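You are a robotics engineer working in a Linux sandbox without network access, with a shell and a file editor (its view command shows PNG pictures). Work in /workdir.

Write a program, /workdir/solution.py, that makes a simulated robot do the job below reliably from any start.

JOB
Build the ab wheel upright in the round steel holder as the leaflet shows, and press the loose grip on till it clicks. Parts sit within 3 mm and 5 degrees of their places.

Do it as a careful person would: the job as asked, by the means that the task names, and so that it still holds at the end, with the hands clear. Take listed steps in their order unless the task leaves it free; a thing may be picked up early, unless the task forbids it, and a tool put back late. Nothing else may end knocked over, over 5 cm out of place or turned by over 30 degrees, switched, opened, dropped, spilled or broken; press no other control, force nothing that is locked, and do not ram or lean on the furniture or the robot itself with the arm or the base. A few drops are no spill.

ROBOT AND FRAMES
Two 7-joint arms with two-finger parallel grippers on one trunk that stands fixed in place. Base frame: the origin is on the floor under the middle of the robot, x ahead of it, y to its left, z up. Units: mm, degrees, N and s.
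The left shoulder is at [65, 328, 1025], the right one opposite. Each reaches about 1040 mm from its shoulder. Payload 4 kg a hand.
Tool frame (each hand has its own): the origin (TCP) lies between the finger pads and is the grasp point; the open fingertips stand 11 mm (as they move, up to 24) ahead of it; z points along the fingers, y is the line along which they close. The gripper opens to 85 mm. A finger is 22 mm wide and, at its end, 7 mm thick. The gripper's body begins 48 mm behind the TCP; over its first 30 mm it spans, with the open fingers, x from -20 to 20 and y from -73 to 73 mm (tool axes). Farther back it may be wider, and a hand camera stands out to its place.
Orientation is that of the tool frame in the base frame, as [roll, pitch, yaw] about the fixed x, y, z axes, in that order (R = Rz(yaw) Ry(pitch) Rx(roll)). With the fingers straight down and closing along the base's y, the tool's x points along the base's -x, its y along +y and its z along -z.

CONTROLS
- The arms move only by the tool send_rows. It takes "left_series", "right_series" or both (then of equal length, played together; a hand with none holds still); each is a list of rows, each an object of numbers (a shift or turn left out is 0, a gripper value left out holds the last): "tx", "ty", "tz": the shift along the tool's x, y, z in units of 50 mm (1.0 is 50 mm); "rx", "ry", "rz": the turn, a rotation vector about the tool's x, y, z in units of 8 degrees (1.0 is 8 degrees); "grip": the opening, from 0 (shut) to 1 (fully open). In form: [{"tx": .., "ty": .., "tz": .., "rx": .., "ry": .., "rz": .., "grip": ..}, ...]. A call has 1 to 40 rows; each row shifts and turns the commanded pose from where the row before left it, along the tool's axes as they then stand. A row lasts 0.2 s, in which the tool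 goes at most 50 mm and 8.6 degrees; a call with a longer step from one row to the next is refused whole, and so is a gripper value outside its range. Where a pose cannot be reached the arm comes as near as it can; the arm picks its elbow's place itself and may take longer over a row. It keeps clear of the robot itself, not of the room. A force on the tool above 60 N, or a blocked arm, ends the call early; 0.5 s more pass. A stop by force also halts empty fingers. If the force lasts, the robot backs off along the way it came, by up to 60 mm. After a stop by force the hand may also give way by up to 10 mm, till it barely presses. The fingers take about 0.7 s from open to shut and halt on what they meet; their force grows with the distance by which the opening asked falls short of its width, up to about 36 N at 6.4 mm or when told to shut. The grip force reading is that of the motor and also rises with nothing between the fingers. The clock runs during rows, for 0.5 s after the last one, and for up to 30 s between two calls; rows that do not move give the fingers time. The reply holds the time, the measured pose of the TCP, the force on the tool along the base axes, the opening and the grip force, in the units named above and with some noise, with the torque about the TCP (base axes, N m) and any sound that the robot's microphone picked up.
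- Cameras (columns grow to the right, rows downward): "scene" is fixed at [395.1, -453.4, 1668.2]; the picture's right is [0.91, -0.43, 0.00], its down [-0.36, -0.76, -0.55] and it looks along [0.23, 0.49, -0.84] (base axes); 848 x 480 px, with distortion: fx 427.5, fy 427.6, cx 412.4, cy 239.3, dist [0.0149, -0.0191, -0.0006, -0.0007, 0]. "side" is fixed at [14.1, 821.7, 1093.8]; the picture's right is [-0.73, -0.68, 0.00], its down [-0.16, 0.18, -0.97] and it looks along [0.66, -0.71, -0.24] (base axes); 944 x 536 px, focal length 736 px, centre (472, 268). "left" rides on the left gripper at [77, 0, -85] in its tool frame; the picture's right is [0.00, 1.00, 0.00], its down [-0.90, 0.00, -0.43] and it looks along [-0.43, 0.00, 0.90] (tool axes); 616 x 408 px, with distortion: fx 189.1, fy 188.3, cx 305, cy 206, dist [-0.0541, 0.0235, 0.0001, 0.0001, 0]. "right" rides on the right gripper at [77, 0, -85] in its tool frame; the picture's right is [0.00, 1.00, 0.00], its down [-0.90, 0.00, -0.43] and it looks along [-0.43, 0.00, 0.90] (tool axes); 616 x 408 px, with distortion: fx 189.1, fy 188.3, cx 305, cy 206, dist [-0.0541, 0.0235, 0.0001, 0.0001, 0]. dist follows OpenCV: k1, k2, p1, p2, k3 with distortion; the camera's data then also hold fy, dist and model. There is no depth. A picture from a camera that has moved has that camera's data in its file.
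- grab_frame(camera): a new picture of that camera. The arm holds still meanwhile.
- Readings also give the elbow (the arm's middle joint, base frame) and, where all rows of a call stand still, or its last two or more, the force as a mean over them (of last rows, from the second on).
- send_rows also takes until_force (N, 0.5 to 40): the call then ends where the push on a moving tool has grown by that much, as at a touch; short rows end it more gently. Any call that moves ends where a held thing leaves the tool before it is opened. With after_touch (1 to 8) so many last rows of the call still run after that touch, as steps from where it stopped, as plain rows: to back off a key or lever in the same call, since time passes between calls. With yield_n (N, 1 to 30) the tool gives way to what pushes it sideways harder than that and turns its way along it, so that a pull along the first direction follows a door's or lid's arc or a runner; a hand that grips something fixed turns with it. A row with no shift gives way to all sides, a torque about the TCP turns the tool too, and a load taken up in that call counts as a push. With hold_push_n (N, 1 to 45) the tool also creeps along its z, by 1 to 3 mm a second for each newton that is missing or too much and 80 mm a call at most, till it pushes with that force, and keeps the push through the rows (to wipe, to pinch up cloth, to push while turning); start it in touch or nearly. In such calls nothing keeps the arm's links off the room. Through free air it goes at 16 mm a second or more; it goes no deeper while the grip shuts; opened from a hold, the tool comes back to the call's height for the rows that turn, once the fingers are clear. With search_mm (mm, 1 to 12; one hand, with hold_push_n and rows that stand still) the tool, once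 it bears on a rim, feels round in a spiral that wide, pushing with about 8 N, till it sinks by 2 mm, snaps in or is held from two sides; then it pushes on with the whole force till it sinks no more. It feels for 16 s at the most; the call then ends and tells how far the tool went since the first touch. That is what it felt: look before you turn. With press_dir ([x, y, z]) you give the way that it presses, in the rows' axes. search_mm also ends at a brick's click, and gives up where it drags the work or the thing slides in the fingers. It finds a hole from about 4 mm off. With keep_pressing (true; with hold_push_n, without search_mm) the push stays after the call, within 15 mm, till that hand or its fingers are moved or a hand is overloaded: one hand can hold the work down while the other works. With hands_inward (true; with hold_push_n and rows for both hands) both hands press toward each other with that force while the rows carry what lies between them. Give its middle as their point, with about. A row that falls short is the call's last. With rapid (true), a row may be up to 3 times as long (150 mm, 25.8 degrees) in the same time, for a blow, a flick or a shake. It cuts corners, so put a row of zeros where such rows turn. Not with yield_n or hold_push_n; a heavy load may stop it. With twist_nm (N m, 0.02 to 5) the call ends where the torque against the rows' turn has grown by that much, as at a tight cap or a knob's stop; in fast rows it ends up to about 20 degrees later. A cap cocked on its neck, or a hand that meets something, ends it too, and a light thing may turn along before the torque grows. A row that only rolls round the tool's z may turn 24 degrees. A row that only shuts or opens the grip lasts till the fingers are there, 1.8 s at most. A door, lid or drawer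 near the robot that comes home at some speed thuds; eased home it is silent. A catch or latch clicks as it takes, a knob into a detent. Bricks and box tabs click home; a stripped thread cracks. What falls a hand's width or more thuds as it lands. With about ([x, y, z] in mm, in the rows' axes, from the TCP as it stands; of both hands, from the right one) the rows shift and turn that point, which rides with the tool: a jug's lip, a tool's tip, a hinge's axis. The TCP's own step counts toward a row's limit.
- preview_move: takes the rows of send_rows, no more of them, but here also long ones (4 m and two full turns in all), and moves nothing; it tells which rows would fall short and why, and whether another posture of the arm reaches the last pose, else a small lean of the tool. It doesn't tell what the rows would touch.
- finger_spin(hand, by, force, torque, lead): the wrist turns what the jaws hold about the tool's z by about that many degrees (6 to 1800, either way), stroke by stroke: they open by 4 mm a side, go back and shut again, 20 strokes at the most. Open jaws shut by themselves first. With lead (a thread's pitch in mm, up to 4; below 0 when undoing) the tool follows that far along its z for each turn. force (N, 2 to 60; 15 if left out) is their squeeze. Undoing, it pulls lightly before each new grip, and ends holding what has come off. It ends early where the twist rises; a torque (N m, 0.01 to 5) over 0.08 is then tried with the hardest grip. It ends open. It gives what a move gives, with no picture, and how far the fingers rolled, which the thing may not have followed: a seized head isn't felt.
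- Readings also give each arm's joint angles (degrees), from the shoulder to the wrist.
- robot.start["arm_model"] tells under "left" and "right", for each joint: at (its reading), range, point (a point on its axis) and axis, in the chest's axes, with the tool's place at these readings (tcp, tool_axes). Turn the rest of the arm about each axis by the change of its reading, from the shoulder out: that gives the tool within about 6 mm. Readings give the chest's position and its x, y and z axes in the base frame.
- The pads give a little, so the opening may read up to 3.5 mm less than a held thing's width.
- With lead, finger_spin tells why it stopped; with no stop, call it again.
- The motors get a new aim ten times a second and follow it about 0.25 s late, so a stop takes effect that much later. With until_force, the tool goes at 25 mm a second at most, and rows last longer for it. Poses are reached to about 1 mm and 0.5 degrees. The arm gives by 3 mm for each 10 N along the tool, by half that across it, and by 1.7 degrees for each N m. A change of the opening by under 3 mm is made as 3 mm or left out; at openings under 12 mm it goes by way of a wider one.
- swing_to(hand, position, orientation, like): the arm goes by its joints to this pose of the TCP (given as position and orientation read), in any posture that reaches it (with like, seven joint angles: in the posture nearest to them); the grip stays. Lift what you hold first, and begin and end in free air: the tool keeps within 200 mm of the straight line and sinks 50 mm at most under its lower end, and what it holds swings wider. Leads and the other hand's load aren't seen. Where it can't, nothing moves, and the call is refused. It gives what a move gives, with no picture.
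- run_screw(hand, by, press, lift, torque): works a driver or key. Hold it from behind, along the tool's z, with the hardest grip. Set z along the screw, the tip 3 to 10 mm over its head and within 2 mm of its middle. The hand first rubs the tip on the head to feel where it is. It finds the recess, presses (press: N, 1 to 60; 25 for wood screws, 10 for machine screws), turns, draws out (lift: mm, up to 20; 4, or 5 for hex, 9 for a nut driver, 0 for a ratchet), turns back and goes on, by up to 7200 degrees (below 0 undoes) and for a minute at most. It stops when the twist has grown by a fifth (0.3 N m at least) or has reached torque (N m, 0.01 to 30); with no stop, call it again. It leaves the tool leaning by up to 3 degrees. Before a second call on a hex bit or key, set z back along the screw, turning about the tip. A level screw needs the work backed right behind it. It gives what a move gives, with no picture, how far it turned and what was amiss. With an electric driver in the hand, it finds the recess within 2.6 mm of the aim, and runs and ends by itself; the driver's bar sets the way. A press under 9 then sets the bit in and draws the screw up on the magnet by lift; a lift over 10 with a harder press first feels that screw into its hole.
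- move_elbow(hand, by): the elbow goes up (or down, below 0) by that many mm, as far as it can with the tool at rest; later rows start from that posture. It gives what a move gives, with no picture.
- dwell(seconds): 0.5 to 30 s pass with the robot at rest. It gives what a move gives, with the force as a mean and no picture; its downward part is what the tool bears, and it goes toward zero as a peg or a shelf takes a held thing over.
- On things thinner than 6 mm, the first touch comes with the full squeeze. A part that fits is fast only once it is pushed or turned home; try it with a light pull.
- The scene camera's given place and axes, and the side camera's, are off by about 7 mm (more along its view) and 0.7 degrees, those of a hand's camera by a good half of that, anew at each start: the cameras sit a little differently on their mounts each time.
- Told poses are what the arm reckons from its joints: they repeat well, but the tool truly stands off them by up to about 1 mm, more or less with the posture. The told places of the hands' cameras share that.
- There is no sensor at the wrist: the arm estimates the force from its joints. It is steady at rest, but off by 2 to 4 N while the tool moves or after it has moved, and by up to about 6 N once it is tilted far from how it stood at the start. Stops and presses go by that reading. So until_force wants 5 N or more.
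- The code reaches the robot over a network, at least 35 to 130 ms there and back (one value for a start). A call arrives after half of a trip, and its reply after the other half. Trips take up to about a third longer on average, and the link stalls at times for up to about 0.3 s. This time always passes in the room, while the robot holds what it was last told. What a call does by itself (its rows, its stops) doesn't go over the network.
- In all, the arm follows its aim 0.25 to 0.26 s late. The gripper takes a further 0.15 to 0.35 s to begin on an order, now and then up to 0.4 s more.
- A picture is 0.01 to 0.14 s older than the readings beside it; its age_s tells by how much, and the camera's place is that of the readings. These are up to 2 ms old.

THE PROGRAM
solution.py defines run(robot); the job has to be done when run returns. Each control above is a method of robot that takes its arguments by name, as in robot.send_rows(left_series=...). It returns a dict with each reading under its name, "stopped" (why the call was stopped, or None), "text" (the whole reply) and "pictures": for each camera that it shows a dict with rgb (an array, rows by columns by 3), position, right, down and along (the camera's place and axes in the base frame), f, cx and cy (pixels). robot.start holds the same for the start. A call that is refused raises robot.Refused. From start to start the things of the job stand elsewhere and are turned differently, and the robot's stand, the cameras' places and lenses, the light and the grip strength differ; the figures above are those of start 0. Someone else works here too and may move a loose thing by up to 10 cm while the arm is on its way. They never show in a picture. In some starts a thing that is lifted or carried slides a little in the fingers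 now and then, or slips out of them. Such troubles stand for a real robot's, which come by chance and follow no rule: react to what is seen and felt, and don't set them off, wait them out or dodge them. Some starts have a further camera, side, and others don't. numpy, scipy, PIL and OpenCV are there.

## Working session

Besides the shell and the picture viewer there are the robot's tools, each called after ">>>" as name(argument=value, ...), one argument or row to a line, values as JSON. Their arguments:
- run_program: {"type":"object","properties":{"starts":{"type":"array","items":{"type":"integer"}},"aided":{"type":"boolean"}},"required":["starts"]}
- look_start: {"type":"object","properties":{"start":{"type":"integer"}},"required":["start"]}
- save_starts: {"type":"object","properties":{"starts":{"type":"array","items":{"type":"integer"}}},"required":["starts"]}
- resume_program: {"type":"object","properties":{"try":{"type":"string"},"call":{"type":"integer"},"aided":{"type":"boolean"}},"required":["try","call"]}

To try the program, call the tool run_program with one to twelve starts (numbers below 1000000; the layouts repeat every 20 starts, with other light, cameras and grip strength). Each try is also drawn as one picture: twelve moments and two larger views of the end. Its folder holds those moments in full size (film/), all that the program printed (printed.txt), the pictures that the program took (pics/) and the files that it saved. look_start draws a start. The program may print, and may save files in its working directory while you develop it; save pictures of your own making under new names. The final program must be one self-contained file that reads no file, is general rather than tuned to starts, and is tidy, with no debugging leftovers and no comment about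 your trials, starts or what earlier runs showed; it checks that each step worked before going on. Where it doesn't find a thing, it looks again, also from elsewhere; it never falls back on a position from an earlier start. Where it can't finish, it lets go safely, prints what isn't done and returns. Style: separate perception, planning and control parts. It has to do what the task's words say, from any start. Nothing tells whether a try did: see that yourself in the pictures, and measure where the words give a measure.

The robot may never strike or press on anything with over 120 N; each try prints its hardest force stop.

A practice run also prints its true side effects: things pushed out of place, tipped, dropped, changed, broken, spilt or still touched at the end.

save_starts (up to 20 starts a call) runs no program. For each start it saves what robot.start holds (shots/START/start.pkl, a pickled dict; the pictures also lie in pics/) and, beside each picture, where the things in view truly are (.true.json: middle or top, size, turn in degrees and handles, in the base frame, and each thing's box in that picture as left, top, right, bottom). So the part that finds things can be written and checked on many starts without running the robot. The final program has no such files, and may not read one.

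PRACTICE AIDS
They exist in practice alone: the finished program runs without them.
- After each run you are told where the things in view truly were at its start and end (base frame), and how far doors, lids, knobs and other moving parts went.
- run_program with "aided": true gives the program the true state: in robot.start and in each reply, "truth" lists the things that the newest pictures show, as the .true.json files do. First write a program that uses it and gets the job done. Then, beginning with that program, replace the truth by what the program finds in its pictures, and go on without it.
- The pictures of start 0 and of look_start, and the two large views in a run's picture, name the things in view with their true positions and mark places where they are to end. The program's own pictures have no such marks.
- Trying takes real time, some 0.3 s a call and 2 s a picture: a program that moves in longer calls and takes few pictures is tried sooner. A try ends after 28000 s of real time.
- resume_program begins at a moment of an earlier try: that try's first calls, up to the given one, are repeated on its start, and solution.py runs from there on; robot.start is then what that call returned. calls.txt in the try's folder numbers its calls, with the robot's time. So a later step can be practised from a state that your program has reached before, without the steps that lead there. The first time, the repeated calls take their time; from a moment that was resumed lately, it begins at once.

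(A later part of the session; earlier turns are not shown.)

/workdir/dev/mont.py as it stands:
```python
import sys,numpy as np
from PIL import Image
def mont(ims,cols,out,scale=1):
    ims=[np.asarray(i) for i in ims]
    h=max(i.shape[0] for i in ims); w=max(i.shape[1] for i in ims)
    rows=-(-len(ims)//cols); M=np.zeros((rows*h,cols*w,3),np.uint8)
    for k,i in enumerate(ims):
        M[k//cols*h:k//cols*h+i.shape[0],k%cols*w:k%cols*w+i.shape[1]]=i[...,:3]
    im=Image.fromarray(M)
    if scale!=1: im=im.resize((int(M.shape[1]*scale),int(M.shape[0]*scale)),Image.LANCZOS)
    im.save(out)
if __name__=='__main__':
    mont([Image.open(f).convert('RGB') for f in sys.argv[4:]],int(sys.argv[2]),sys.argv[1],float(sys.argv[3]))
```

```bash
cd /workdir; cat src/4_control.py
```

```text
# ==================================================================================================
# Control
# ==================================================================================================

ROW_MM, ROW_DEGREES, ROWS_A_CALL = 50.0, 8.0, 40
ATTEMPTS = 6            # at each part
PRESSES = (15, 25, 38)  # the pushes tried on the loose grip, N
STEADY = 3.0            # a thing seen this near to where it was last seen has not moved


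class Setback(Exception):
    """A step did not work out. The part can be tried again after a new look at the table."""


class Impasse(Exception):
    """The job can't go on."""


class Link:
    """The robot, its latest readings, and whether its microphone has heard a click."""

    def __init__(self, robot):
        self.robot = robot
        self.readings = robot.start
        self.clicked = False

    def call(self, control, **arguments):
        self.readings = getattr(self.robot, control)(**arguments)
        self.clicked |= any(word in str(self.readings.get("heard")) for word in ("snap", "click"))
        return self.readings["stopped"]


class Hand:
    """One arm with its gripper and camera."""

    def __init__(self, link, name):
        self.link, self.name = link, name
        self.side = 1 if name == "left" else -1
        self.camera = Camera()
        self.aim = self.pose    # the commanded pose, from which rows count
        self.held = None        # the part in the fingers, in the tool frame
        self.other = None

    @property
    def pose(self):
        angles = self.link.readings[f"{self.name}_orientation"]
        return Frame(self.link.readings[f"{self.name}_position"],
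                     Rotation.from_euler("xyz", angles, degrees=True).as_matrix())

    @property
    def width(self):
        return float(np.clip(self.link.readings[f"{self.name}_width"], 0, FULL_OPENING))

    @property
    def load(self):
        """The part in the fingers, in the base frame."""
        return Thing(self.held.kind, self.pose @ self.held.frame)

    @property
    def body(self):
        return body_of(self.width, self.held)

    def solids(self, with_camera=True):
        return [solid.placed(self.pose) for solid in hand_solids(self.width, with_camera)]

    def look(self):
        picture = self.link.robot.grab_frame(camera=self.name)["pictures"][self.name]
        if self.camera.place is None:
            self.camera.place = self.pose.inverse() @ picture["position"]
        hands = self.solids(with_camera=False) + self.other.solids()
        return View(picture, self.camera, self.pose, [solid.grown(1.5) for solid in hands])

    def rows(self, way, step, degrees):
        poses = [self.aim, *steps_along(self.aim, way, step, degrees)]
        values = [(*(a.inverse() @ b.p) / ROW_MM, *a.turn_to(b) / ROW_DEGREES)
                  for a, b in zip(poses, poses[1:])]
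        return [dict(zip(("tx", "ty", "tz", "rx", "ry", "rz"), map(float, v))) for v in values]

    def send(self, rows, **options):
        """Plays rows and tells why they were stopped, if they were. Notices a part that is lost."""
        stopped = None
        while rows and not stopped:
            stopped = self.link.call("send_rows", **{f"{self.name}_series": rows[:ROWS_A_CALL]},
                                     **options)
            rows = rows[ROWS_A_CALL:]
        if stopped:
            self.aim = self.pose
        if self.held and self.width < HOLDS[self.held.kind].width - 5:
            self.held, self.aim = None, self.pose
            raise Setback("it slipped out of the fingers")
        return stopped

    def can_follow(self, way):
        rows = self.rows(way, 1000, 90)
        reply = self.link.robot.preview_move(**{f"{self.name}_series": rows})
        return "every row is in reach" in reply["text"]

    def move(self, *way, step=35.0, **options):
        """Goes through the poses; False if it was stopped or fell short."""
        if self.send(self.rows(way, step, ROW_DEGREES * 0.9), **options):
            return False
        distance, angle = self.pose.apart(way[-1])
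        self.aim = way[-1] if distance < 3.5 and angle < 2 else self.pose
        return distance < 12 and angle < 4

    def shift(self, by, **options):
        return self.move(self.aim.shifted(by), **options)

    def centre(self, point, target):
        """Brings a point of the tool onto a target, against the stiction of the joints."""
        for _ in range(3):
            miss = target - self.pose @ point
            if np.linalg.norm(miss[:2]) < 0.5 and abs(miss[2]) < 1:
                break
            self.shift(miss)

    def swing(self, pose):
        """Goes to a pose by the joints, with the elbow up; False if it can't."""
        angles = Rotation.from_matrix(pose.axes).as_euler("xyz", degrees=True)
        try:
            stopped = self.link.call("swing_to", hand=self.name, position=pose.p.tolist(),
                                     orientation=angles.tolist(), like=easy_posture(self.side, pose))
        except self.link.robot.Refused:
            return False
        self.aim = self.pose if stopped else pose
        return not stopped

    def open(self, opening):
        self.held = None
        if abs(self.width - opening) > 2:
            self.send([{"grip": min(opening / FULL_OPENING, 1.0)}])

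    def shut(self):
        self.send([{"grip": 0.0}])

    def press_down(self, force):
        """Pushes straight down till the tool bears this force."""
        self.send([{}] * 10, hold_push_n=force, press_dir=(-UP @ self.aim.axes).tolist())
        self.aim = self.pose


class Job:
    """The steps of the job. One hand works and the other watches; they swap as the parts lie."""

    def __init__(self, robot):
        self.link = Link(robot)
        self.hands = left, right = Hand(self.link, "left"), Hand(self.link, "right")
        left.other, right.other = right, left
        self.scene = Scene()
        self.worker = left
        self.sighted_by = None      # the hand that has measured where the stack stands
        self.disagreement = None    # how far the watching hand sees the stack off the working one
        self.taken_from = None      # where the present part lay, once it has been picked up
        self.blocked = []           # the headings at which the present part could not be taken

    @property
    def watcher(self):
        return self.worker.other

    # --- getting about

    def obstacles(self, hand, but=None):
        return self.scene.obstacles(but) + hand.other.solids()

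    def try_ways(self, hand, choices):
        obstacles = self.obstacles(hand) + self.scene.backdrop
        for choice in choices:
            for way in islice(routes(hand.aim, choice[0], hand.body, obstacles), 2):
                if hand.can_follow([*way, *choice[1:]]):
                    if not hand.move(*way, way[-1]):
                        raise Setback("the arm was stopped on its way")
                    return choice
        return None

    def travel(self, hand, choices):
        """Goes to the first pose of the first choice whose later poses are in reach from there."""
        choices = list(islice(choices, 8))
        choice = self.try_ways(hand, choices)
        if choice is None and choices:
            high = self.scene.table + (480 if hand.held else 400)
            if hand.shift(UP * max(high - hand.aim.p[2], 0)):
                if any(hand.swing(first.at_height(high)) for first, *_ in choices[:3]):
                    choice = self.try_ways(hand, choices)
        if choice is None:
            raise Setback("the arm finds no way there")
        return choice

    def go_to_look(self, hand, poses):
        """Takes the camera to the first of the poses that is free and in reach."""
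        hand.open(FULL_OPENING)
        obstacles = self.obstacles(hand) + self.scene.backdrop
        self.travel(hand, ([p] for p in poses if clearance(hand.body, p, obstacles) > 20))

    # --- looking

    def survey(self):
        """Finds the holder and the parts still to be put on, from more places while any is missing."""
        scene, views = self.scene, []
        self.sighted_by = None
        for poses in zip(*(survey_poses(scene, hand.side) for hand in self.hands)):
            for hand, pose in zip(self.hands, poses):
                with suppress(Setback):
                    self.go_to_look(hand, [pose, pose.shifted(UP * 60)])
            views += [hand.look() for hand in self.hands]
            if len(scene.stack) > 1:
                offsets = (self.stack_offset(view) for view in views[-2:])
                scene.shift_stack(next((by for by in offsets if by is not None), 0))
            wanted = list(scene.to_do) + [HOLDER] * (len(scene.stack) < 2)
            built, found = scene.stack * (HOLDER not in wanted), []
            for kind in (WHEEL, HOLDER, AXLE, GRIP, SPACER, COLLAR):
                if kind in wanted:
                    seen = detect(kind, views, scene.floor(kind), solids_of(built + found))
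                    found += seen[:wanted.count(kind)]
            scene.stack = built or [thing for thing in found if thing.kind is HOLDER]
            scene.loose = [thing for thing in found if thing.kind is not HOLDER]
            if len(found) == len(wanted):
                break
        if not scene.stack:
            raise Impasse("the holder is not to be seen")
        return views

    def prepare(self):
        """Finds everything, and measures how each camera sits on its hand."""
        scene = self.scene
        for hand in self.hands:
            hand.swing(survey_poses(scene, hand.side)[0])
        views = self.survey()
        flat = [Thing(thing.kind, Frame(thing.frame.p).at_height(scene.floor(thing.kind)))
                for thing in scene.things if thing.kind not in (AXLE, GRIP)]
        for hand in self.hands:
            wheel = max(flat, key=lambda t: (t.kind is WHEEL, hand.side * t.frame.p[1]))
            for poses in calibration_poses(wheel.middle, hand.side):
                with suppress(Setback):
                    self.go_to_look(hand, poses)
                    views.append(hand.look())
            self.go_to_look(hand, survey_poses(scene, hand.side))
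        scene.table = calibrate([hand.camera for hand in self.hands], views, flat, scene.table)
        self.survey()

    def stack_offset(self, view, others=()):
        """How far a picture shows the stack off where it is thought to be; None if not at all."""
        landmark = self.scene.landmark
        hiding = solids_of(self.scene.things, but=landmark) + list(others)
        seen = fit_pose(landmark, [view], (10, 10, 1.5, 0.3, 0.3, 0.1), hiding)
        if seen.support < CLEAR:
            seen = find_again(landmark, view, landmark.frame.p[2], others)
        return None if seen is None else (seen.middle - landmark.middle) * (1, 1, 0)

    def sight_stack(self):
        """Both hands look at the stack till it is seen to stand still; gives their pictures."""
        scene = self.scene
        for _ in range(4):
            self.go_to_look(self.watcher, watching_poses(scene, self.watcher.side))
            self.go_to_look(self.worker, inspection_poses(scene, self.worker.side))
            own, watched = self.worker.look(), self.watcher.look()
            offset = self.stack_offset(own)
            if offset is None:
                break
            scene.shift_stack(offset)
            apart = self.stack_offset(watched)
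            if np.linalg.norm(offset) > STEADY:
                continue
            if scene.landmark.kind is WHEEL:
                scene.landmark.frame = turned_to_spokes(own, scene.landmark)
            self.sighted_by = self.worker
            self.disagreement = apart if apart is not None and np.linalg.norm(apart) < 6 else None
            return [own, *self.brought_to_agree(watched)]
        raise Setback("the stack is not seen to stand still")

    def brought_to_agree(self, watched):
        """The watching hand's picture as the working hand would place it, if that is known."""
        if self.disagreement is None:
            return []
        watched.frame = watched.frame.shifted(-self.disagreement)
        return [watched]

    def resight(self, part):
        """Measures a part anew with the working hand, and its neighbours too; gives how far it moved."""
        scene, view, before = self.scene, self.worker.look(), part.middle
        for thing in sorted(scene.loose, key=lambda t: t is not part):
            if np.linalg.norm(thing.middle - before) > 220:
                continue
            others = solids_of(scene.things, but=thing)
            seen = find_again(thing, view, scene.floor(thing.kind), others)
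            if seen:
                thing.frame = turned_to_spokes(view, seen) if thing.kind is WHEEL else seen.frame
            elif thing is part:
                raise Setback("it is no longer where it was")
        return np.linalg.norm(part.middle - before)

    def sight_load(self):
        """Measures how the part sits in the fingers, and follows the stack if that has moved."""
        scene, hand = self.scene, self.worker
        views = [hand.look(), *self.brought_to_agree(self.watcher.look())]
        for watched in views[1:]:
            drift = self.stack_offset(watched, hand.load.solids)
            if drift is not None and np.linalg.norm(drift) > STEADY:
                scene.shift_stack(drift)
        seen = fit_held(hand.load, views, hand.pose.axes, solids_of(scene.things))
        if seen.support < 0.45:
            raise Setback("it doesn't sit in the fingers as it should")
        hand.held.frame = hand.pose.inverse() @ seen.frame

    # --- handling a part

    def take(self, part):
        """Closes the working hand on a part, after a look from above and one between the fingers."""
        scene, hand = self.scene, self.worker
        moved = np.inf
        for _ in range(6):
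            hand.open(hold_for(part).opening)
            obstacles = self.obstacles(hand, but=part)
            _, grasp = self.travel(hand, grasps(scene, part, hand.side, obstacles, self.blocked))
            if moved < STEADY:
                break
            moved = self.resight(part)
        else:
            raise Setback("it doesn't stay in one place")

        if not hand.move(grasp, step=5, until_force=8):
            if hand.pose.apart(grasp)[0] > 4:
                self.blocked.append(heading_of(grasp))
                raise Setback("the fingers met something")
            grasp = grasp.at_height(hand.pose.p[2] + 1.5)
        hand.centre(np.zeros(3), grasp.p)
        seen = fit_pose(part, [hand.look()], (4, 4, 1, 0.3, 0.3, 0.3), solids_of(scene.things, part))
        if seen.in_view and (seen.support < 0.4 or np.linalg.norm(seen.middle - part.middle) > 5):
            raise Setback("it is not between the fingers")
        hand.shut()
        hold = hold_for(part)
        if not -4 < hand.width - hold.width < 2.5:
            self.blocked.append(heading_of(grasp))
            raise Setback("the fingers did not close on it")
        scene.loose.remove(part)
        self.taken_from = (grasp @ hold.tool.inverse()).at_height(part.frame.p[2])
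        hand.held = Thing(part.kind, hand.pose.inverse() @ self.taken_from)

    def lift(self):
        """Draws the part straight up off its peg."""
        if not self.worker.shift(UP * 25, step=8):
            raise Setback("it doesn't come up")

    def bring_over_axis(self, offset):
        """Holds the part upright over the axis, by how it is seen to sit in the fingers."""
        scene, hand = self.scene, self.worker
        for _ in range(5):
            self.sight_load()
            goal = over_axis(scene, hand.held, bearing(hand.load.frame.pointed(UP).axes[:, 0]))
            distance, angle = hand.pose.apart(goal)
            if distance > 6 or angle > 3:
                self.travel(hand, [[goal]])
            else:
                hand.move(hand.aim @ hand.pose.inverse() @ goal)
                hand.centre(hand.held.frame.p, scene.on_axis(scene.top + GAP).p + offset)
                return
        raise Setback("it doesn't come to rest over the axis")

    def thread(self):
        """Gets the part's foot past the top of the stack, feeling round the axis if it bears on it."""
        scene, hand = self.scene, self.worker
        self.travel(hand, placings(scene, hand.held, hand.side))
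        for offset in threading_offsets():
            self.bring_over_axis(offset)
            hand.shift(-UP * (GAP + 14), step=2, until_force=6)
            if hand.load.frame.p[2] < scene.top - 9:
                return
            hand.shift(UP * (scene.top + GAP - hand.load.frame.p[2]), step=5)
        raise Setback("it doesn't go on")

    def lower(self):
        """Slides the part down to its seat, or as near to it as the hand can follow."""
        scene, hand = self.scene, self.worker
        rest = {AXLE: -4, GRIP: -1}.get(hand.held.kind, 1.5)
        drop = hand.load.frame.p[2] - scene.seat - rest
        drop = free_drop(body_of(hand.width), hand.pose, drop, solids_of(scene.stack))
        hand.shift(-UP * drop, step=4, until_force=8)

    def press_home(self):
        """Pushes the loose grip down, ever more firmly, till it clicks."""
        for force in PRESSES:
            if not self.link.clicked:
                self.worker.press_down(force)

    def let_go(self):
        """Opens the fingers and draws them back the way they point."""
        hand = self.worker
        hand.open(HOLDS[hand.held.kind].opening)
        hand.shift(-70 * hand.aim.z, step=15)

    def put_back(self):
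        """Brings the part in the fingers back to where it was taken from."""
        scene, hand = self.scene, self.worker
        if scene.near_axis(hand.load):
            hand.shift(UP * max(scene.top + GAP - hand.load.frame.p[2], 0), step=10)
        down = self.taken_from @ hand.held.frame.inverse()
        self.travel(hand, [[down.shifted(UP * 50), down]])

    def free_hand(self):
        """After a setback: leaves the working hand empty and up in the clear."""
        scene, hand = self.scene, self.worker
        with suppress(Setback):
            if hand.held and not scene.near_axis(Thing(hand.held.kind, self.taken_from)):
                self.put_back()
        with suppress(Setback):
            if hand.held:
                lowest = (hand.pose @ hand.body)[:, 2].min()
                hand.shift(UP * (scene.table - lowest), step=4, until_force=6)
        if hand.width < 70:
            hand.open(max(hand.width + 12, 20))
            hand.shift(-30 * hand.aim.z + UP * 40, step=12, until_force=15)

    # --- the job

    def check_seat(self, kind):
        """Looks whether the next part is on its seat, and for the grip, has clicked. If so, it
        joins the stack."""
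        scene = self.scene
        part = Thing(kind, scene.on_axis(scene.seat))
        scene.stack.append(part)
        try:
            views = self.sight_stack()
        except Setback:
            return False
        finally:
            scene.stack.pop()
        seen = fit_seated(part, views, solids_of(scene.things))
        if seen and (kind is not GRIP or self.link.clicked):
            scene.stack.append(part)
        elif seen:
            scene.loose = [seen]
        return seen is not None

    def add(self, kind):
        """One attempt at the next part."""
        scene = self.scene
        parts = [thing for thing in scene.loose if thing.kind is kind]
        if len(parts) < scene.to_do.count(kind):
            raise Setback("it is not to be seen")
        part = max(parts, key=lambda thing: self.worker.side * thing.middle[1])
        on_rod = kind is GRIP and scene.near_axis(part) and part.top > scene.top
        if not on_rod:
            self.worker = self.hands[0 if part.middle[1] > scene.landmark.middle[1] else 1]
        if self.sighted_by is not self.worker:
            self.sight_stack()
        self.take(part)
        if not on_rod:
            self.link.clicked = False
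            self.lift()
            self.thread()
        self.lower()
        if kind is GRIP:
            self.press_home()
        self.let_go()

    def put_on(self, kind):
        """Tries a part till it is seen in its place; after a setback it looks where things are."""
        scene, height = self.scene, len(self.scene.stack)
        self.blocked, self.taken_from, astray = [], None, False
        for _ in range(ATTEMPTS):
            try:
                if astray:
                    self.free_hand()
                    if self.taken_from is None or not self.check_seat(kind):
                        self.survey()
                if len(scene.stack) == height:
                    self.add(kind)
                    if not self.check_seat(kind):
                        self.survey()
                astray = False
            except Setback as setback:
                print(f"{kind.name}: {setback}")
                astray = True
            if len(scene.stack) > height:
                print(f"{kind.name}: in its place")
                return
        raise Impasse(f"the {kind.name} could not be put on")

    def stand_clear(self):
        """Lets go of whatever is still held, and takes both hands up and away."""
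        self.free_hand()
        for hand in (self.worker, self.watcher):
            with suppress(Setback):
                self.go_to_look(hand, survey_poses(self.scene, hand.side))


def run(robot):
    job = Job(robot)
    try:
        job.prepare()
        for kind in ORDER:
            job.put_on(kind)
        print("The ab wheel is built.")
    except (Setback, Impasse, robot.Refused) as trouble:
        left = ", ".join(kind.name for kind in job.scene.to_do)
        print(f"Not finished: {trouble}. Still to be put on: {left}.")
    with suppress(robot.Refused):
        job.stand_clear()
```

```bash
cd /workdir; cat dev/hook.py dev/inject.py dev/cfg.py dev/util.py dev/sum.py
```

```text
# ---- development hook
import pickle as _pickle, time as _time, traceback as _tb
np.set_printoptions(precision=1, suppress=True, linewidth=200)
_LOG = []
import builtins as _b
_TEXT = []
def _d(*a): _TEXT.append(' '.join(str(x) for x in a))
def print(*a):
    _d('>>>', *a)
    if 'in its place' not in str(a[0]): _b.print(*a)
_NAMES = {'spoked wheel': WHEEL, 'steel axle holder': HOLDER, 'ab wheel axle': AXLE, 'loose foam grip': GRIP, 'spacer': SPACER, 'collar': COLLAR}
_STATE = dict(tag='', truth=[], job=None, real={})
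class _Proxy:
    def __init__(s, r):
        s._r = r; s.start = r.start; s.Refused = r.Refused; s.last = r.start
    def __getattr__(s, n):
        f = getattr(s._r, n)
        def g(**kw):
            t0 = _time.time()
            try:
                out = f(**kw)
            except s.Refused as e:
                _d('      REFUSED', n, e); raise
            k = _STATE['real'].setdefault(n, [0, 0]); k[0] += 1; k[1] += _time.time() - t0
            if n == 'grab_frame':
                c = kw['camera']; j = _STATE['job']
                pic = dict(out['pictures'][c]); pic['rgb'] = None
                _STATE['truth'] = out.get('truth') or []
                _LOG.append(dict(tag=_STATE['tag'], cam=c, pic=pic, png=cv2.imencode('.png', np.ascontiguousarray(out['pictures'][c]['rgb']))[1].tobytes(),
                                 r={k: v for k, v in s.last.items() if k not in ('pictures', 'arm_model', 'truth')}, truth=out.get('truth'),
                                 mount={h.name: (h.camera.mount.p, h.camera.mount.axes, h.camera.place, h.camera.bloom) for h in j.hands}, table=j.scene.table,
                                 stack=[(t.kind.name, t.frame.p, t.frame.axes) for t in j.scene.stack], loose=[(t.kind.name, t.frame.p, t.frame.axes) for t in j.scene.loose],
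                                 held=[(h.name, h.held.kind.name, h.held.frame.p, h.held.frame.axes) for h in j.hands if h.held], dis=j.disagreement))
            elif n == 'preview_move':
                if 'every row' not in out['text']: _d('      preview:', out['text'][:150].replace('\n', ' '))
            else:
                s.last = out
                h = kw.get('hand') or ('left' if 'left_series' in kw else 'right')
                if out['stopped'] or out.get('heard'):
                    _d(f"      t={out['t']} {h} {out[h+'_position']} F={out[h+'_contact_force']} w={out[h+'_width']} stop={str(out['stopped'])[:110]} heard={out.get('heard')}")
            return out
        return g
def _err(t):
    c = [x for x in _STATE['truth'] if _NAMES.get(x['name']) is t.kind]
    if not c: return ''
    x = min(c, key=lambda x: np.linalg.norm(t.middle - x['centre']))
    return f" err={t.middle - x['centre']} tilt={x['tilt']}"
def _show(t):
    return f"{t.kind.name} {t.middle} tilt={angle_between(t.frame.z, UP):.1f}" + (f" sup={t.support:.2f}" if hasattr(t, 'support') else '') + _err(t)
def _wrap(cls, name, after=None, quiet=False):
    f = getattr(cls, name)
    def g(self, *a, **k):
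        old = _STATE['tag']; _STATE['tag'] = name + ':' + str(len(self.scene.stack))
        try:
            out = f(self, *a, **k)
        finally:
            _STATE['tag'] = old
        h = self.worker
        msg = after(self, a, out) if after else ''
        _d(f"  [{self.link.readings['t']:.0f} #{len(_LOG)}] {name} {h.name[0]} {msg}")
        return out
    setattr(cls, name, g)
def _pose(j):
    h = j.worker; return f"tcp={h.pose.p} hd={heading_of(h.pose):.0f} w={h.width:.1f} F={j.link.readings[h.name+'_contact_force']}" + (f" foot={h.load.frame.p}" if h.held else '')
_init = Job.__init__
def _init2(self, robot):
    _init(self, robot); _STATE['job'] = self
Job.__init__ = _init2
_wrap(Job, 'survey', lambda j, a, o: f"{len(o)} views\n" + '\n'.join('        ' + _show(t) for t in j.scene.things))
_wrap(Job, 'prepare', lambda j, a, o: f"table={j.scene.table:.1f} " + ' '.join(f"{h.camera.mount.p} {Frame().turn_to(h.camera.mount).round(2).tolist()} b={h.camera.bloom:.2f}" for h in j.hands))
_wrap(Job, 'sight_stack', lambda j, a, o: f"{o and len(o)} {_show(j.scene.landmark)} dis={j.disagreement}")
_wrap(Job, 'resight', lambda j, a, o: f"moved={o:.1f} {_show(a[0])}")
for _n in ('take', 'bring_over_axis', 'thread', 'lower', 'press_home', 'put_back', 'free_hand'):
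    _wrap(Job, _n, lambda j, a, o: _pose(j))
_wrap(Job, 'sight_load', lambda j, a, o: f"foot-axis={j.worker.load.frame.p - j.scene.on_axis(j.scene.top).p}")
_wrap(Job, 'check_seat', lambda j, a, o: str(o))
_fit_held = fit_held
def fit_held(guess, views, *a):
    s = _fit_held(guess, views, *a)
    _d('        held', _show(s), 'shift', s.middle - guess.middle, f"turn={guess.frame.apart(s.frame)[1]:.1f}")
    return s
_fit_pose = fit_pose
def fit_pose(guess, views, spread, *a, **k):
    s = _fit_pose(guess, views, spread, *a, **k)
    if tuple(spread)[:3] in ((0.7, 0.7, 1), (4, 4, 1), (10, 10, 1.5)):
        _d('        fit', tuple(spread)[:3], _show(s), 'shift', s.middle - guess.middle, '' if s.in_view else 'NOT IN VIEW')
    return s
_run = run
def run(robot):
    t0 = _time.time()
    try:
        _run(_Proxy(robot))
    except Exception:
        print(_tb.format_exc())
    _pickle.dump(_LOG, open('log.pkl', 'wb'))
    _d('real', round(_time.time() - t0), {k: (v[0], round(v[1])) for k, v in _STATE['real'].items()})
    open('debug.txt', 'w').write('\n'.join(_TEXT) + '\n')

# ---- fault injection (development only)
import random as _random
_INJ = dict(armed=None, done=set(), rng=None)
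_PLAN = globals().get('_PLAN', None)
def _plan(job):
    if _INJ['rng'] is None:
        _INJ['rng'] = r = _random.Random(int(abs(sum(job.link.robot.start['left_joint angles'])) * 10) + _SEED)
        _INJ['first'] = r.choice(_FIRST)
    return _INJ['rng']
_send = Hand.send
def _send2(self, rows, **options):
    job = _STATE['job']; n = len(job.scene.stack); tag = _STATE['tag'].split(':')[0]
    if self.held and n not in _INJ['done']:
        r = _plan(job)
        kind = _INJ.setdefault(('k', n), r.choice(_WHERE))
        hit = None
        if n >= _INJ['first']:
            if kind == 'lift' and tag == 'lift': hit = max(len(rows) - 2, 0)
            if kind == 'carry' and tag == 'thread' and len(rows) > 5 and 'until_force' not in options: hit = r.randrange(0, len(rows) - 2)
            if kind == 'over' and tag == 'thread' and 'until_force' in options: hit = 0
            if kind == 'rod' and tag == 'lower': hit = 1
        if hit is not None:
            _INJ['done'].add(n)
            rows = [dict(x) for x in rows] + [{}] * 5
            rows = [dict(x) for x in rows]
            rows[hit]['grip'] = min((self.width + 9) / 85, 1); rows[hit + 3]['grip'] = 0.0
            _d(f'>>> INJECT {kind} {self.held.kind.name} row {hit}/{len(rows) - 5}')
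            rows = rows[:hit + 5]
            options = {}
            _send(self, rows + [{}] * 3) if False else None
            return _send(self, rows + [{}] * 3, **options)
    return _send(self, rows, **options)
Hand.send = _send2
_wrap(Job, 'lift', lambda j, a, o: _pose(j))

_SEED = 1; _FIRST = [1, 2, 3, 4, 5, 6, 7, 1, 3]; _WHERE = ['lift', 'carry', 'carry', 'carry', 'rod']
import sys,json,glob,pickle,time
sys.path.insert(0,'/workdir/dev')
from mont import mont
exec(''.join(open(f).read() for f in sorted(glob.glob('/workdir/src/[1-4]_*.py'))))
np.set_printoptions(precision=2,suppress=True,linewidth=200)
NAMES={'spoked wheel':WHEEL,'steel axle holder':HOLDER,'ab wheel axle':AXLE,'loose foam grip':GRIP,'spacer':SPACER,'collar':COLLAR}
KINDS={k.name:k for k in NAMES.values()}
def tool_of(r,h): return Frame(r[h+'_position'],Rotation.from_euler('xyz',r[h+'_orientation'],degrees=True).as_matrix())
def load(run):
    """run like '009_start18' or '008'"""
    g=glob.glob(f'/workdir/runs/{run}/log.pkl') or glob.glob(f'/workdir/runs/{run}_*/log.pkl')
    L=pickle.load(open(g[0],'rb'))
    for e in L:
        if 'png' in e: e['pic']['rgb']=cv2.imdecode(np.frombuffer(e['png'],np.uint8),1)
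    return L
def view_of(e,camera=None):
    r=e['r']; h=e['cam']
    way=[x.placed(tool_of(r,g)).grown(1.5) for g in ('left','right') for x in hand_solids(r[g+'_width'],g!=h)]
    v=View(e['pic'],camera or camera_of(e),tool_of(r,h),way); v.rgb=e['pic']['rgb']; return v
def camera_of(e,cam=None):
    m=e['mount'][cam or e['cam']]
    place=m[2] if len(m)>2 and m[2] is not None else tool_of(e['r'],cam or e['cam']).inverse()@e['pic']['position']
    return Camera(place,Frame(m[0],m[1]),m[3] if len(m)>2 else 0.3)
def crop(v,things,half=60,zoom=5,at=None,others=(),reach=2.0,draw=True):
    c=v.project((things[0].middle if at is None else np.array(at,float))[None])[0]
    M=np.float32([[zoom,0,(half-c[0])*zoom],[0,zoom,(half-c[1])*zoom]])
    rgb=getattr(v,'rgb',None)
    if rgb is None: rgb=np.clip(v.image,0,255).astype(np.uint8)
    im=cv2.warpAffine(np.ascontiguousarray(rgb[...,:3]),M,(2*half*zoom,)*2,flags=cv2.INTER_CUBIC)
    for t in things if draw else []:
        m=match_edges(v,t,reach,others)
        if m is None: continue
        for p,q,k in zip(v.project(t.frame@m.local),m.pixels,m.contrast):
            cv2.circle(im,tuple(np.round((M@[*p,1])*16).astype(int)),20,(0,255,0),-1,cv2.LINE_AA,4)
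            cv2.circle(im,tuple(np.round((M@[*q,1])*16).astype(int)),16,(255,0,255) if k>8 else (255,255,0),-1,cv2.LINE_AA,4)
    return im
def things_of(e,key): return [Thing(KINDS[n],Frame(p,a)) for n,p,a in e[key]]
def true_things(e,lying=False):
    out=[]
    for t in e['truth'] or []:
        k=NAMES.get(t['name'])
        if k and t['tilt']<3: out.append(Thing(k,Frame(np.array(t['centre'])-UP*k.height/2).at_height(t['foot_top_z'][0])))
        elif lying and k is AXLE and t['tilt']==90 and t['centre'][2]<795:
            ax=level(t['yaw']-90); out.append(Thing(AXLE,Frame(np.array(t['centre'])-121.5*ax).pointed(ax)))
    return out
import sys,re,glob,numpy as np
run=sys.argv[1]
def vec(s): return np.array([float(x) for x in s.split()])
H={}
for f in sorted(glob.glob(f'/workdir/runs/{run}_start*/debug.txt'),key=lambda f:int(re.search(r'start(\d+)',f).group(1))):
    s=re.search(r'start(\d+)',f).group(1); out=[]
    for l in open(f):
        m=re.match(r'\s+held (.+?) \[.*sup=([\d.]+)(?: err=\[(.*?)\] tilt=(\d+))? shift \[(.*?)\] turn=([\d.]+)',l)
        if m:
            sh=vec(m.group(5)); er=vec(m.group(3)) if m.group(3) else np.zeros(3)
            H.setdefault(m.group(1),[]).append([float(m.group(2)),*er,np.linalg.norm(sh),float(m.group(6))])
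            if np.linalg.norm(sh)>4 or float(m.group(6))>4 or float(m.group(2))<0.6 or np.linalg.norm(er[:2])>2.5: out.append(l.strip()[:170])
        elif re.search(r'preview:|REFUSED|>>> (?!.*in its place)(?!The ab)',l) or ('heard=' in l and 'heard=None' not in l and 'snap' not in l): out.append(l.strip()[:170])
        else:
            m=re.search(r'moved=([\d.]+)',l)
            if m and float(m.group(1))>5: out.append(l.strip()[:170])
    print('start',s); 
    for o in out[:int(sys.argv[2]) if len(sys.argv)>2 else 8]: print('    ',o)
np.set_printoptions(precision=1,suppress=True,linewidth=200)
for k,v in H.items():
    v=np.array(v); print(k,len(v),'sup min/mean',v[:,0].min(),v[:,0].mean().round(2),'err mean',v[:,1:4].mean(0),'sd',v[:,1:4].std(0),'shift,turn mean',v[:,4:].mean(0),'max',v[:,4:].max(0))
```

```bash
cd /workdir; for s in 63 65; do echo "=== $s"; grep -n -E ">>>|stop=the|heard=" runs/013_start$s/debug.txt | cut -c1-200; done; ls runs/013_start63; ls runs/013_start63/film
```

```text
=== 63
35:      t=98.7 left [463.5, -80.0, 897.8] F=[1.7, 0.0, 0.4] w=18.7 stop=stopped in row 10 (left hand): the force on the tool changed by as much as was asked; the commanded pose now l heard=None
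42:>>> axle: in its place
61:>>> collar: in its place
80:>>> wheel: in its place
99:>>> spacer: in its place
107:>>> INJECT carry wheel row 8/17
108:      t=248.2 right [436.2, -194.7, 1089.7] F=[2.5, 1.9, 0.1] w=0.0 stop=None heard=thud
109:>>> wheel: it slipped out of the fingers
145:>>> wheel: in its place
150:>>> INJECT carry collar row 16/21
151:      t=339.1 right [462.4, -101.3, 1082.0] F=[0.2, -0.8, -0.5] w=0.0 stop=None heard=thud
152:>>> collar: it slipped out of the fingers
172:>>> collar: it is not to be seen
192:>>> collar: it is not to be seen
212:>>> collar: it is not to be seen
232:>>> collar: it is not to be seen
252:>>> collar: it is not to be seen
253:>>> Not finished: the collar could not be put on. Still to be put on: collar, loose grip.
=== 65
45:>>> axle: in its place
64:>>> collar: in its place
69:>>> INJECT carry wheel row 0/18
70:>>> wheel: it slipped out of the fingers
105:>>> wheel: in its place
118:>>> INJECT rod spacer row 1/22
119:      t=287.7 left [517.8, 8.5, 1004.1] F=[-1.9, 1.8, 1.0] w=18.8 stop=None heard=thud
120:>>> spacer: it slipped out of the fingers
127:>>> spacer: in its place
135:>>> INJECT carry wheel row 9/17
136:      t=323.4 right [486.9, -72.7, 1091.8] F=[2.0, -1.3, -0.1] w=0.0 stop=None heard=thud
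137:>>> wheel: it slipped out of the fingers
173:>>> wheel: in its place
178:>>> INJECT carry collar row 12/21
179:      t=417.5 right [505.0, -77.6, 1083.5] F=[4.7, -3.3, 0.1] w=0.0 stop=None heard=thud
180:>>> collar: it slipped out of the fingers
200:>>> collar: it is not to be seen
220:>>> collar: it is not to be seen
240:>>> collar: it is not to be seen
260:>>> collar: it is not to be seen
280:>>> collar: it is not to be seen
281:>>> Not finished: the collar could not be put on. Still to be put on: collar, loose grip.
calls.txt
debug.txt
film
film.png
log.pkl
pics
printed.txt
solution.py
00_0s.png
01_29s.png
02_58s.png
03_90s.png
04_114s.png
05_148s.png
06_180s.png
07_230s.png
08_287s.png
09_358s.png
10_444s.png
11_547s.png
```

```bash
cd /workdir; for s in 64 69 67 68; do echo "=== $s"; grep -n -E ">>>|stop=the|heard=" runs/013_start$s/debug.txt | cut -c1-200; done
```

```text
=== 64
41:>>> axle: in its place
60:>>> collar: in its place
65:>>> INJECT carry wheel row 3/18
66:      t=175.9 left [477.1, 339.7, 1089.5] F=[-1.4, 0.1, 0.3] w=0.0 stop=None heard=thud
67:>>> wheel: it slipped out of the fingers
103:>>> wheel: in its place
116:>>> INJECT rod spacer row 1/22
117:>>> spacer: it slipped out of the fingers
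124:>>> spacer: in its place
132:>>> INJECT carry wheel row 1/16
133:>>> wheel: it slipped out of the fingers
168:>>> wheel: in its place
172:>>> INJECT lift collar row 2/4
173:>>> collar: it slipped out of the fingers
211:>>> collar: in its place
216:>>> INJECT carry loose grip row 8/20
217:      t=468.9 right [467.1, -147.9, 1125.4] F=[-0.7, -3.1, 1.5] w=0.0 stop=None heard=thud
218:>>> loose grip: it slipped out of the fingers
247:>>> loose grip: the fingers did not close on it
276:>>> loose grip: the fingers did not close on it
305:>>> loose grip: the fingers did not close on it
334:>>> loose grip: the fingers did not close on it
362:>>> loose grip: the fingers did not close on it
363:>>> Not finished: the loose grip could not be put on. Still to be put on: loose grip.
=== 69
41:>>> axle: in its place
45:>>> INJECT lift collar row 2/4
46:>>> collar: it slipped out of the fingers
84:>>> collar: in its place
89:>>> INJECT carry wheel row 6/18
90:      t=213.1 left [545.5, 249.7, 1090.5] F=[0.6, -0.4, -0.1] w=0.0 stop=None heard=thud
91:>>> wheel: it slipped out of the fingers
127:>>> wheel: in its place
132:>>> INJECT carry spacer row 13/22
133:      t=295.7 left [575.3, 127.0, 1082.6] F=[-0.1, -1.3, 0.0] w=0.0 stop=None heard=thud
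134:>>> spacer: it slipped out of the fingers
172:>>> spacer: in its place
188:>>> INJECT rod wheel row 1/19
189:>>> wheel: it slipped out of the fingers
196:>>> wheel: in its place
201:>>> INJECT carry collar row 1/21
202:>>> collar: it slipped out of the fingers
240:>>> collar: in its place
245:>>> INJECT carry loose grip row 9/21
246:      t=497.3 right [543.9, -117.5, 1122.9] F=[1.0, 1.5, 0.1] w=0.0 stop=None heard=thud
247:>>> loose grip: it slipped out of the fingers
275:>>> loose grip: the fingers did not close on it
303:>>> loose grip: the fingers did not close on it
331:>>> loose grip: the fingers did not close on it
359:>>> loose grip: the fingers did not close on it
387:>>> loose grip: the fingers did not close on it
388:>>> Not finished: the loose grip could not be put on. Still to be put on: loose grip.
=== 67
35:      t=100.0 left [461.7, -8.5, 898.6] F=[0.1, 0.4, 0.6] w=18.7 stop=stopped in row 10 (left hand): the force on the tool changed by as much as was asked; the commanded pose now l heard=None
42:>>> axle: in its place
61:>>> collar: in its place
65:>>> INJECT lift wheel row 2/4
66:>>> wheel: it slipped out of the fingers
101:>>> wheel: in its place
106:>>> INJECT carry spacer row 2/21
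107:      t=248.5 left [397.3, 336.6, 1049.3] F=[-0.6, -1.1, 1.2] w=0.0 stop=None heard=thud
108:>>> spacer: it slipped out of the fingers
146:>>> spacer: in its place
154:>>> INJECT carry wheel row 9/18
155:      t=335.2 right [433.2, -121.5, 1091.0] F=[0.3, -0.7, 1.3] w=0.0 stop=None heard=thud
156:>>> wheel: it slipped out of the fingers
176:      t=373.9 right [453.4, -208.4, 837.9] F=[2.1, 0.6, 0.4] w=0.0 stop=stopped in row 4 (right hand): the held thing left the tool; the commanded pose is now the measured one heard=None
177:>>> wheel: it slipped out of the fingers
198:>>> wheel: the arm finds no way there
199:      t=438.9 right [454.8, -209.6, 815.9] F=[2.0, -0.9, -0.6] w=10.1 stop=stopped in row 21 (right hand): the force on the tool changed by as much as was asked; the commanded pose now  heard=None
220:      t=482.1 right [455.4, -209.3, 966.5] F=[-0.1, 1.1, 0.3] w=0.0 stop=stopped in row 4 (right hand): the held thing left the tool; the commanded pose is now the measured one heard=None
221:>>> wheel: it slipped out of the fingers
256:>>> wheel: in its place
261:>>> INJECT carry collar row 10/22
262:      t=572.1 right [454.2, -193.4, 1083.5] F=[-0.7, -1.2, 1.0] w=0.0 stop=None heard=thud
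263:>>> collar: it slipped out of the fingers
301:>>> collar: in its place
306:>>> INJECT carry loose grip row 11/22
307:      t=651.3 right [428.4, -156.1, 1124.0] F=[0.5, -0.6, 1.5] w=0.0 stop=None heard=thud
308:>>> loose grip: it slipped out of the fingers
334:>>> loose grip: the arm finds no way there
360:>>> loose grip: the arm finds no way there
386:>>> loose grip: the arm finds no way there
412:>>> loose grip: the arm finds no way there
438:>>> loose grip: the arm finds no way there
439:>>> Not finished: the loose grip could not be put on. Still to be put on: loose grip.
=== 68
41:>>> axle: in its place
63:>>> collar: in its place
82:>>> wheel: in its place
95:>>> INJECT rod spacer row 1/22
96:>>> spacer: it slipped out of the fingers
103:>>> spacer: in its place
111:      t=246.8 right [572.9, -321.0, 1054.4] F=[0.2, 0.5, -0.3] w=0.0 stop=stopped in row 7 (right hand): the held thing left the tool; the commanded pose is now the measured one heard=None
112:>>> wheel: it slipped out of the fingers
146:>>> INJECT rod wheel row 1/19
147:>>> wheel: it slipped out of the fingers
154:>>> wheel: in its place
155:>>> collar: it is not to be seen
174:>>> INJECT carry collar row 4/21
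175:>>> collar: it slipped out of the fingers
213:>>> collar: in its place
218:>>> INJECT carry loose grip row 18/21
219:      t=464.2 right [649.7, -70.6, 1123.5] F=[0.6, 0.4, -1.0] w=0.0 stop=None heard=thud
220:>>> loose grip: it slipped out of the fingers
246:>>> loose grip: the arm finds no way there
272:>>> loose grip: the arm finds no way there
298:>>> loose grip: the arm finds no way there
324:>>> loose grip: the arm finds no way there
350:>>> loose grip: the arm finds no way there
351:>>> Not finished: the loose grip could not be put on. Still to be put on: loose grip.
```

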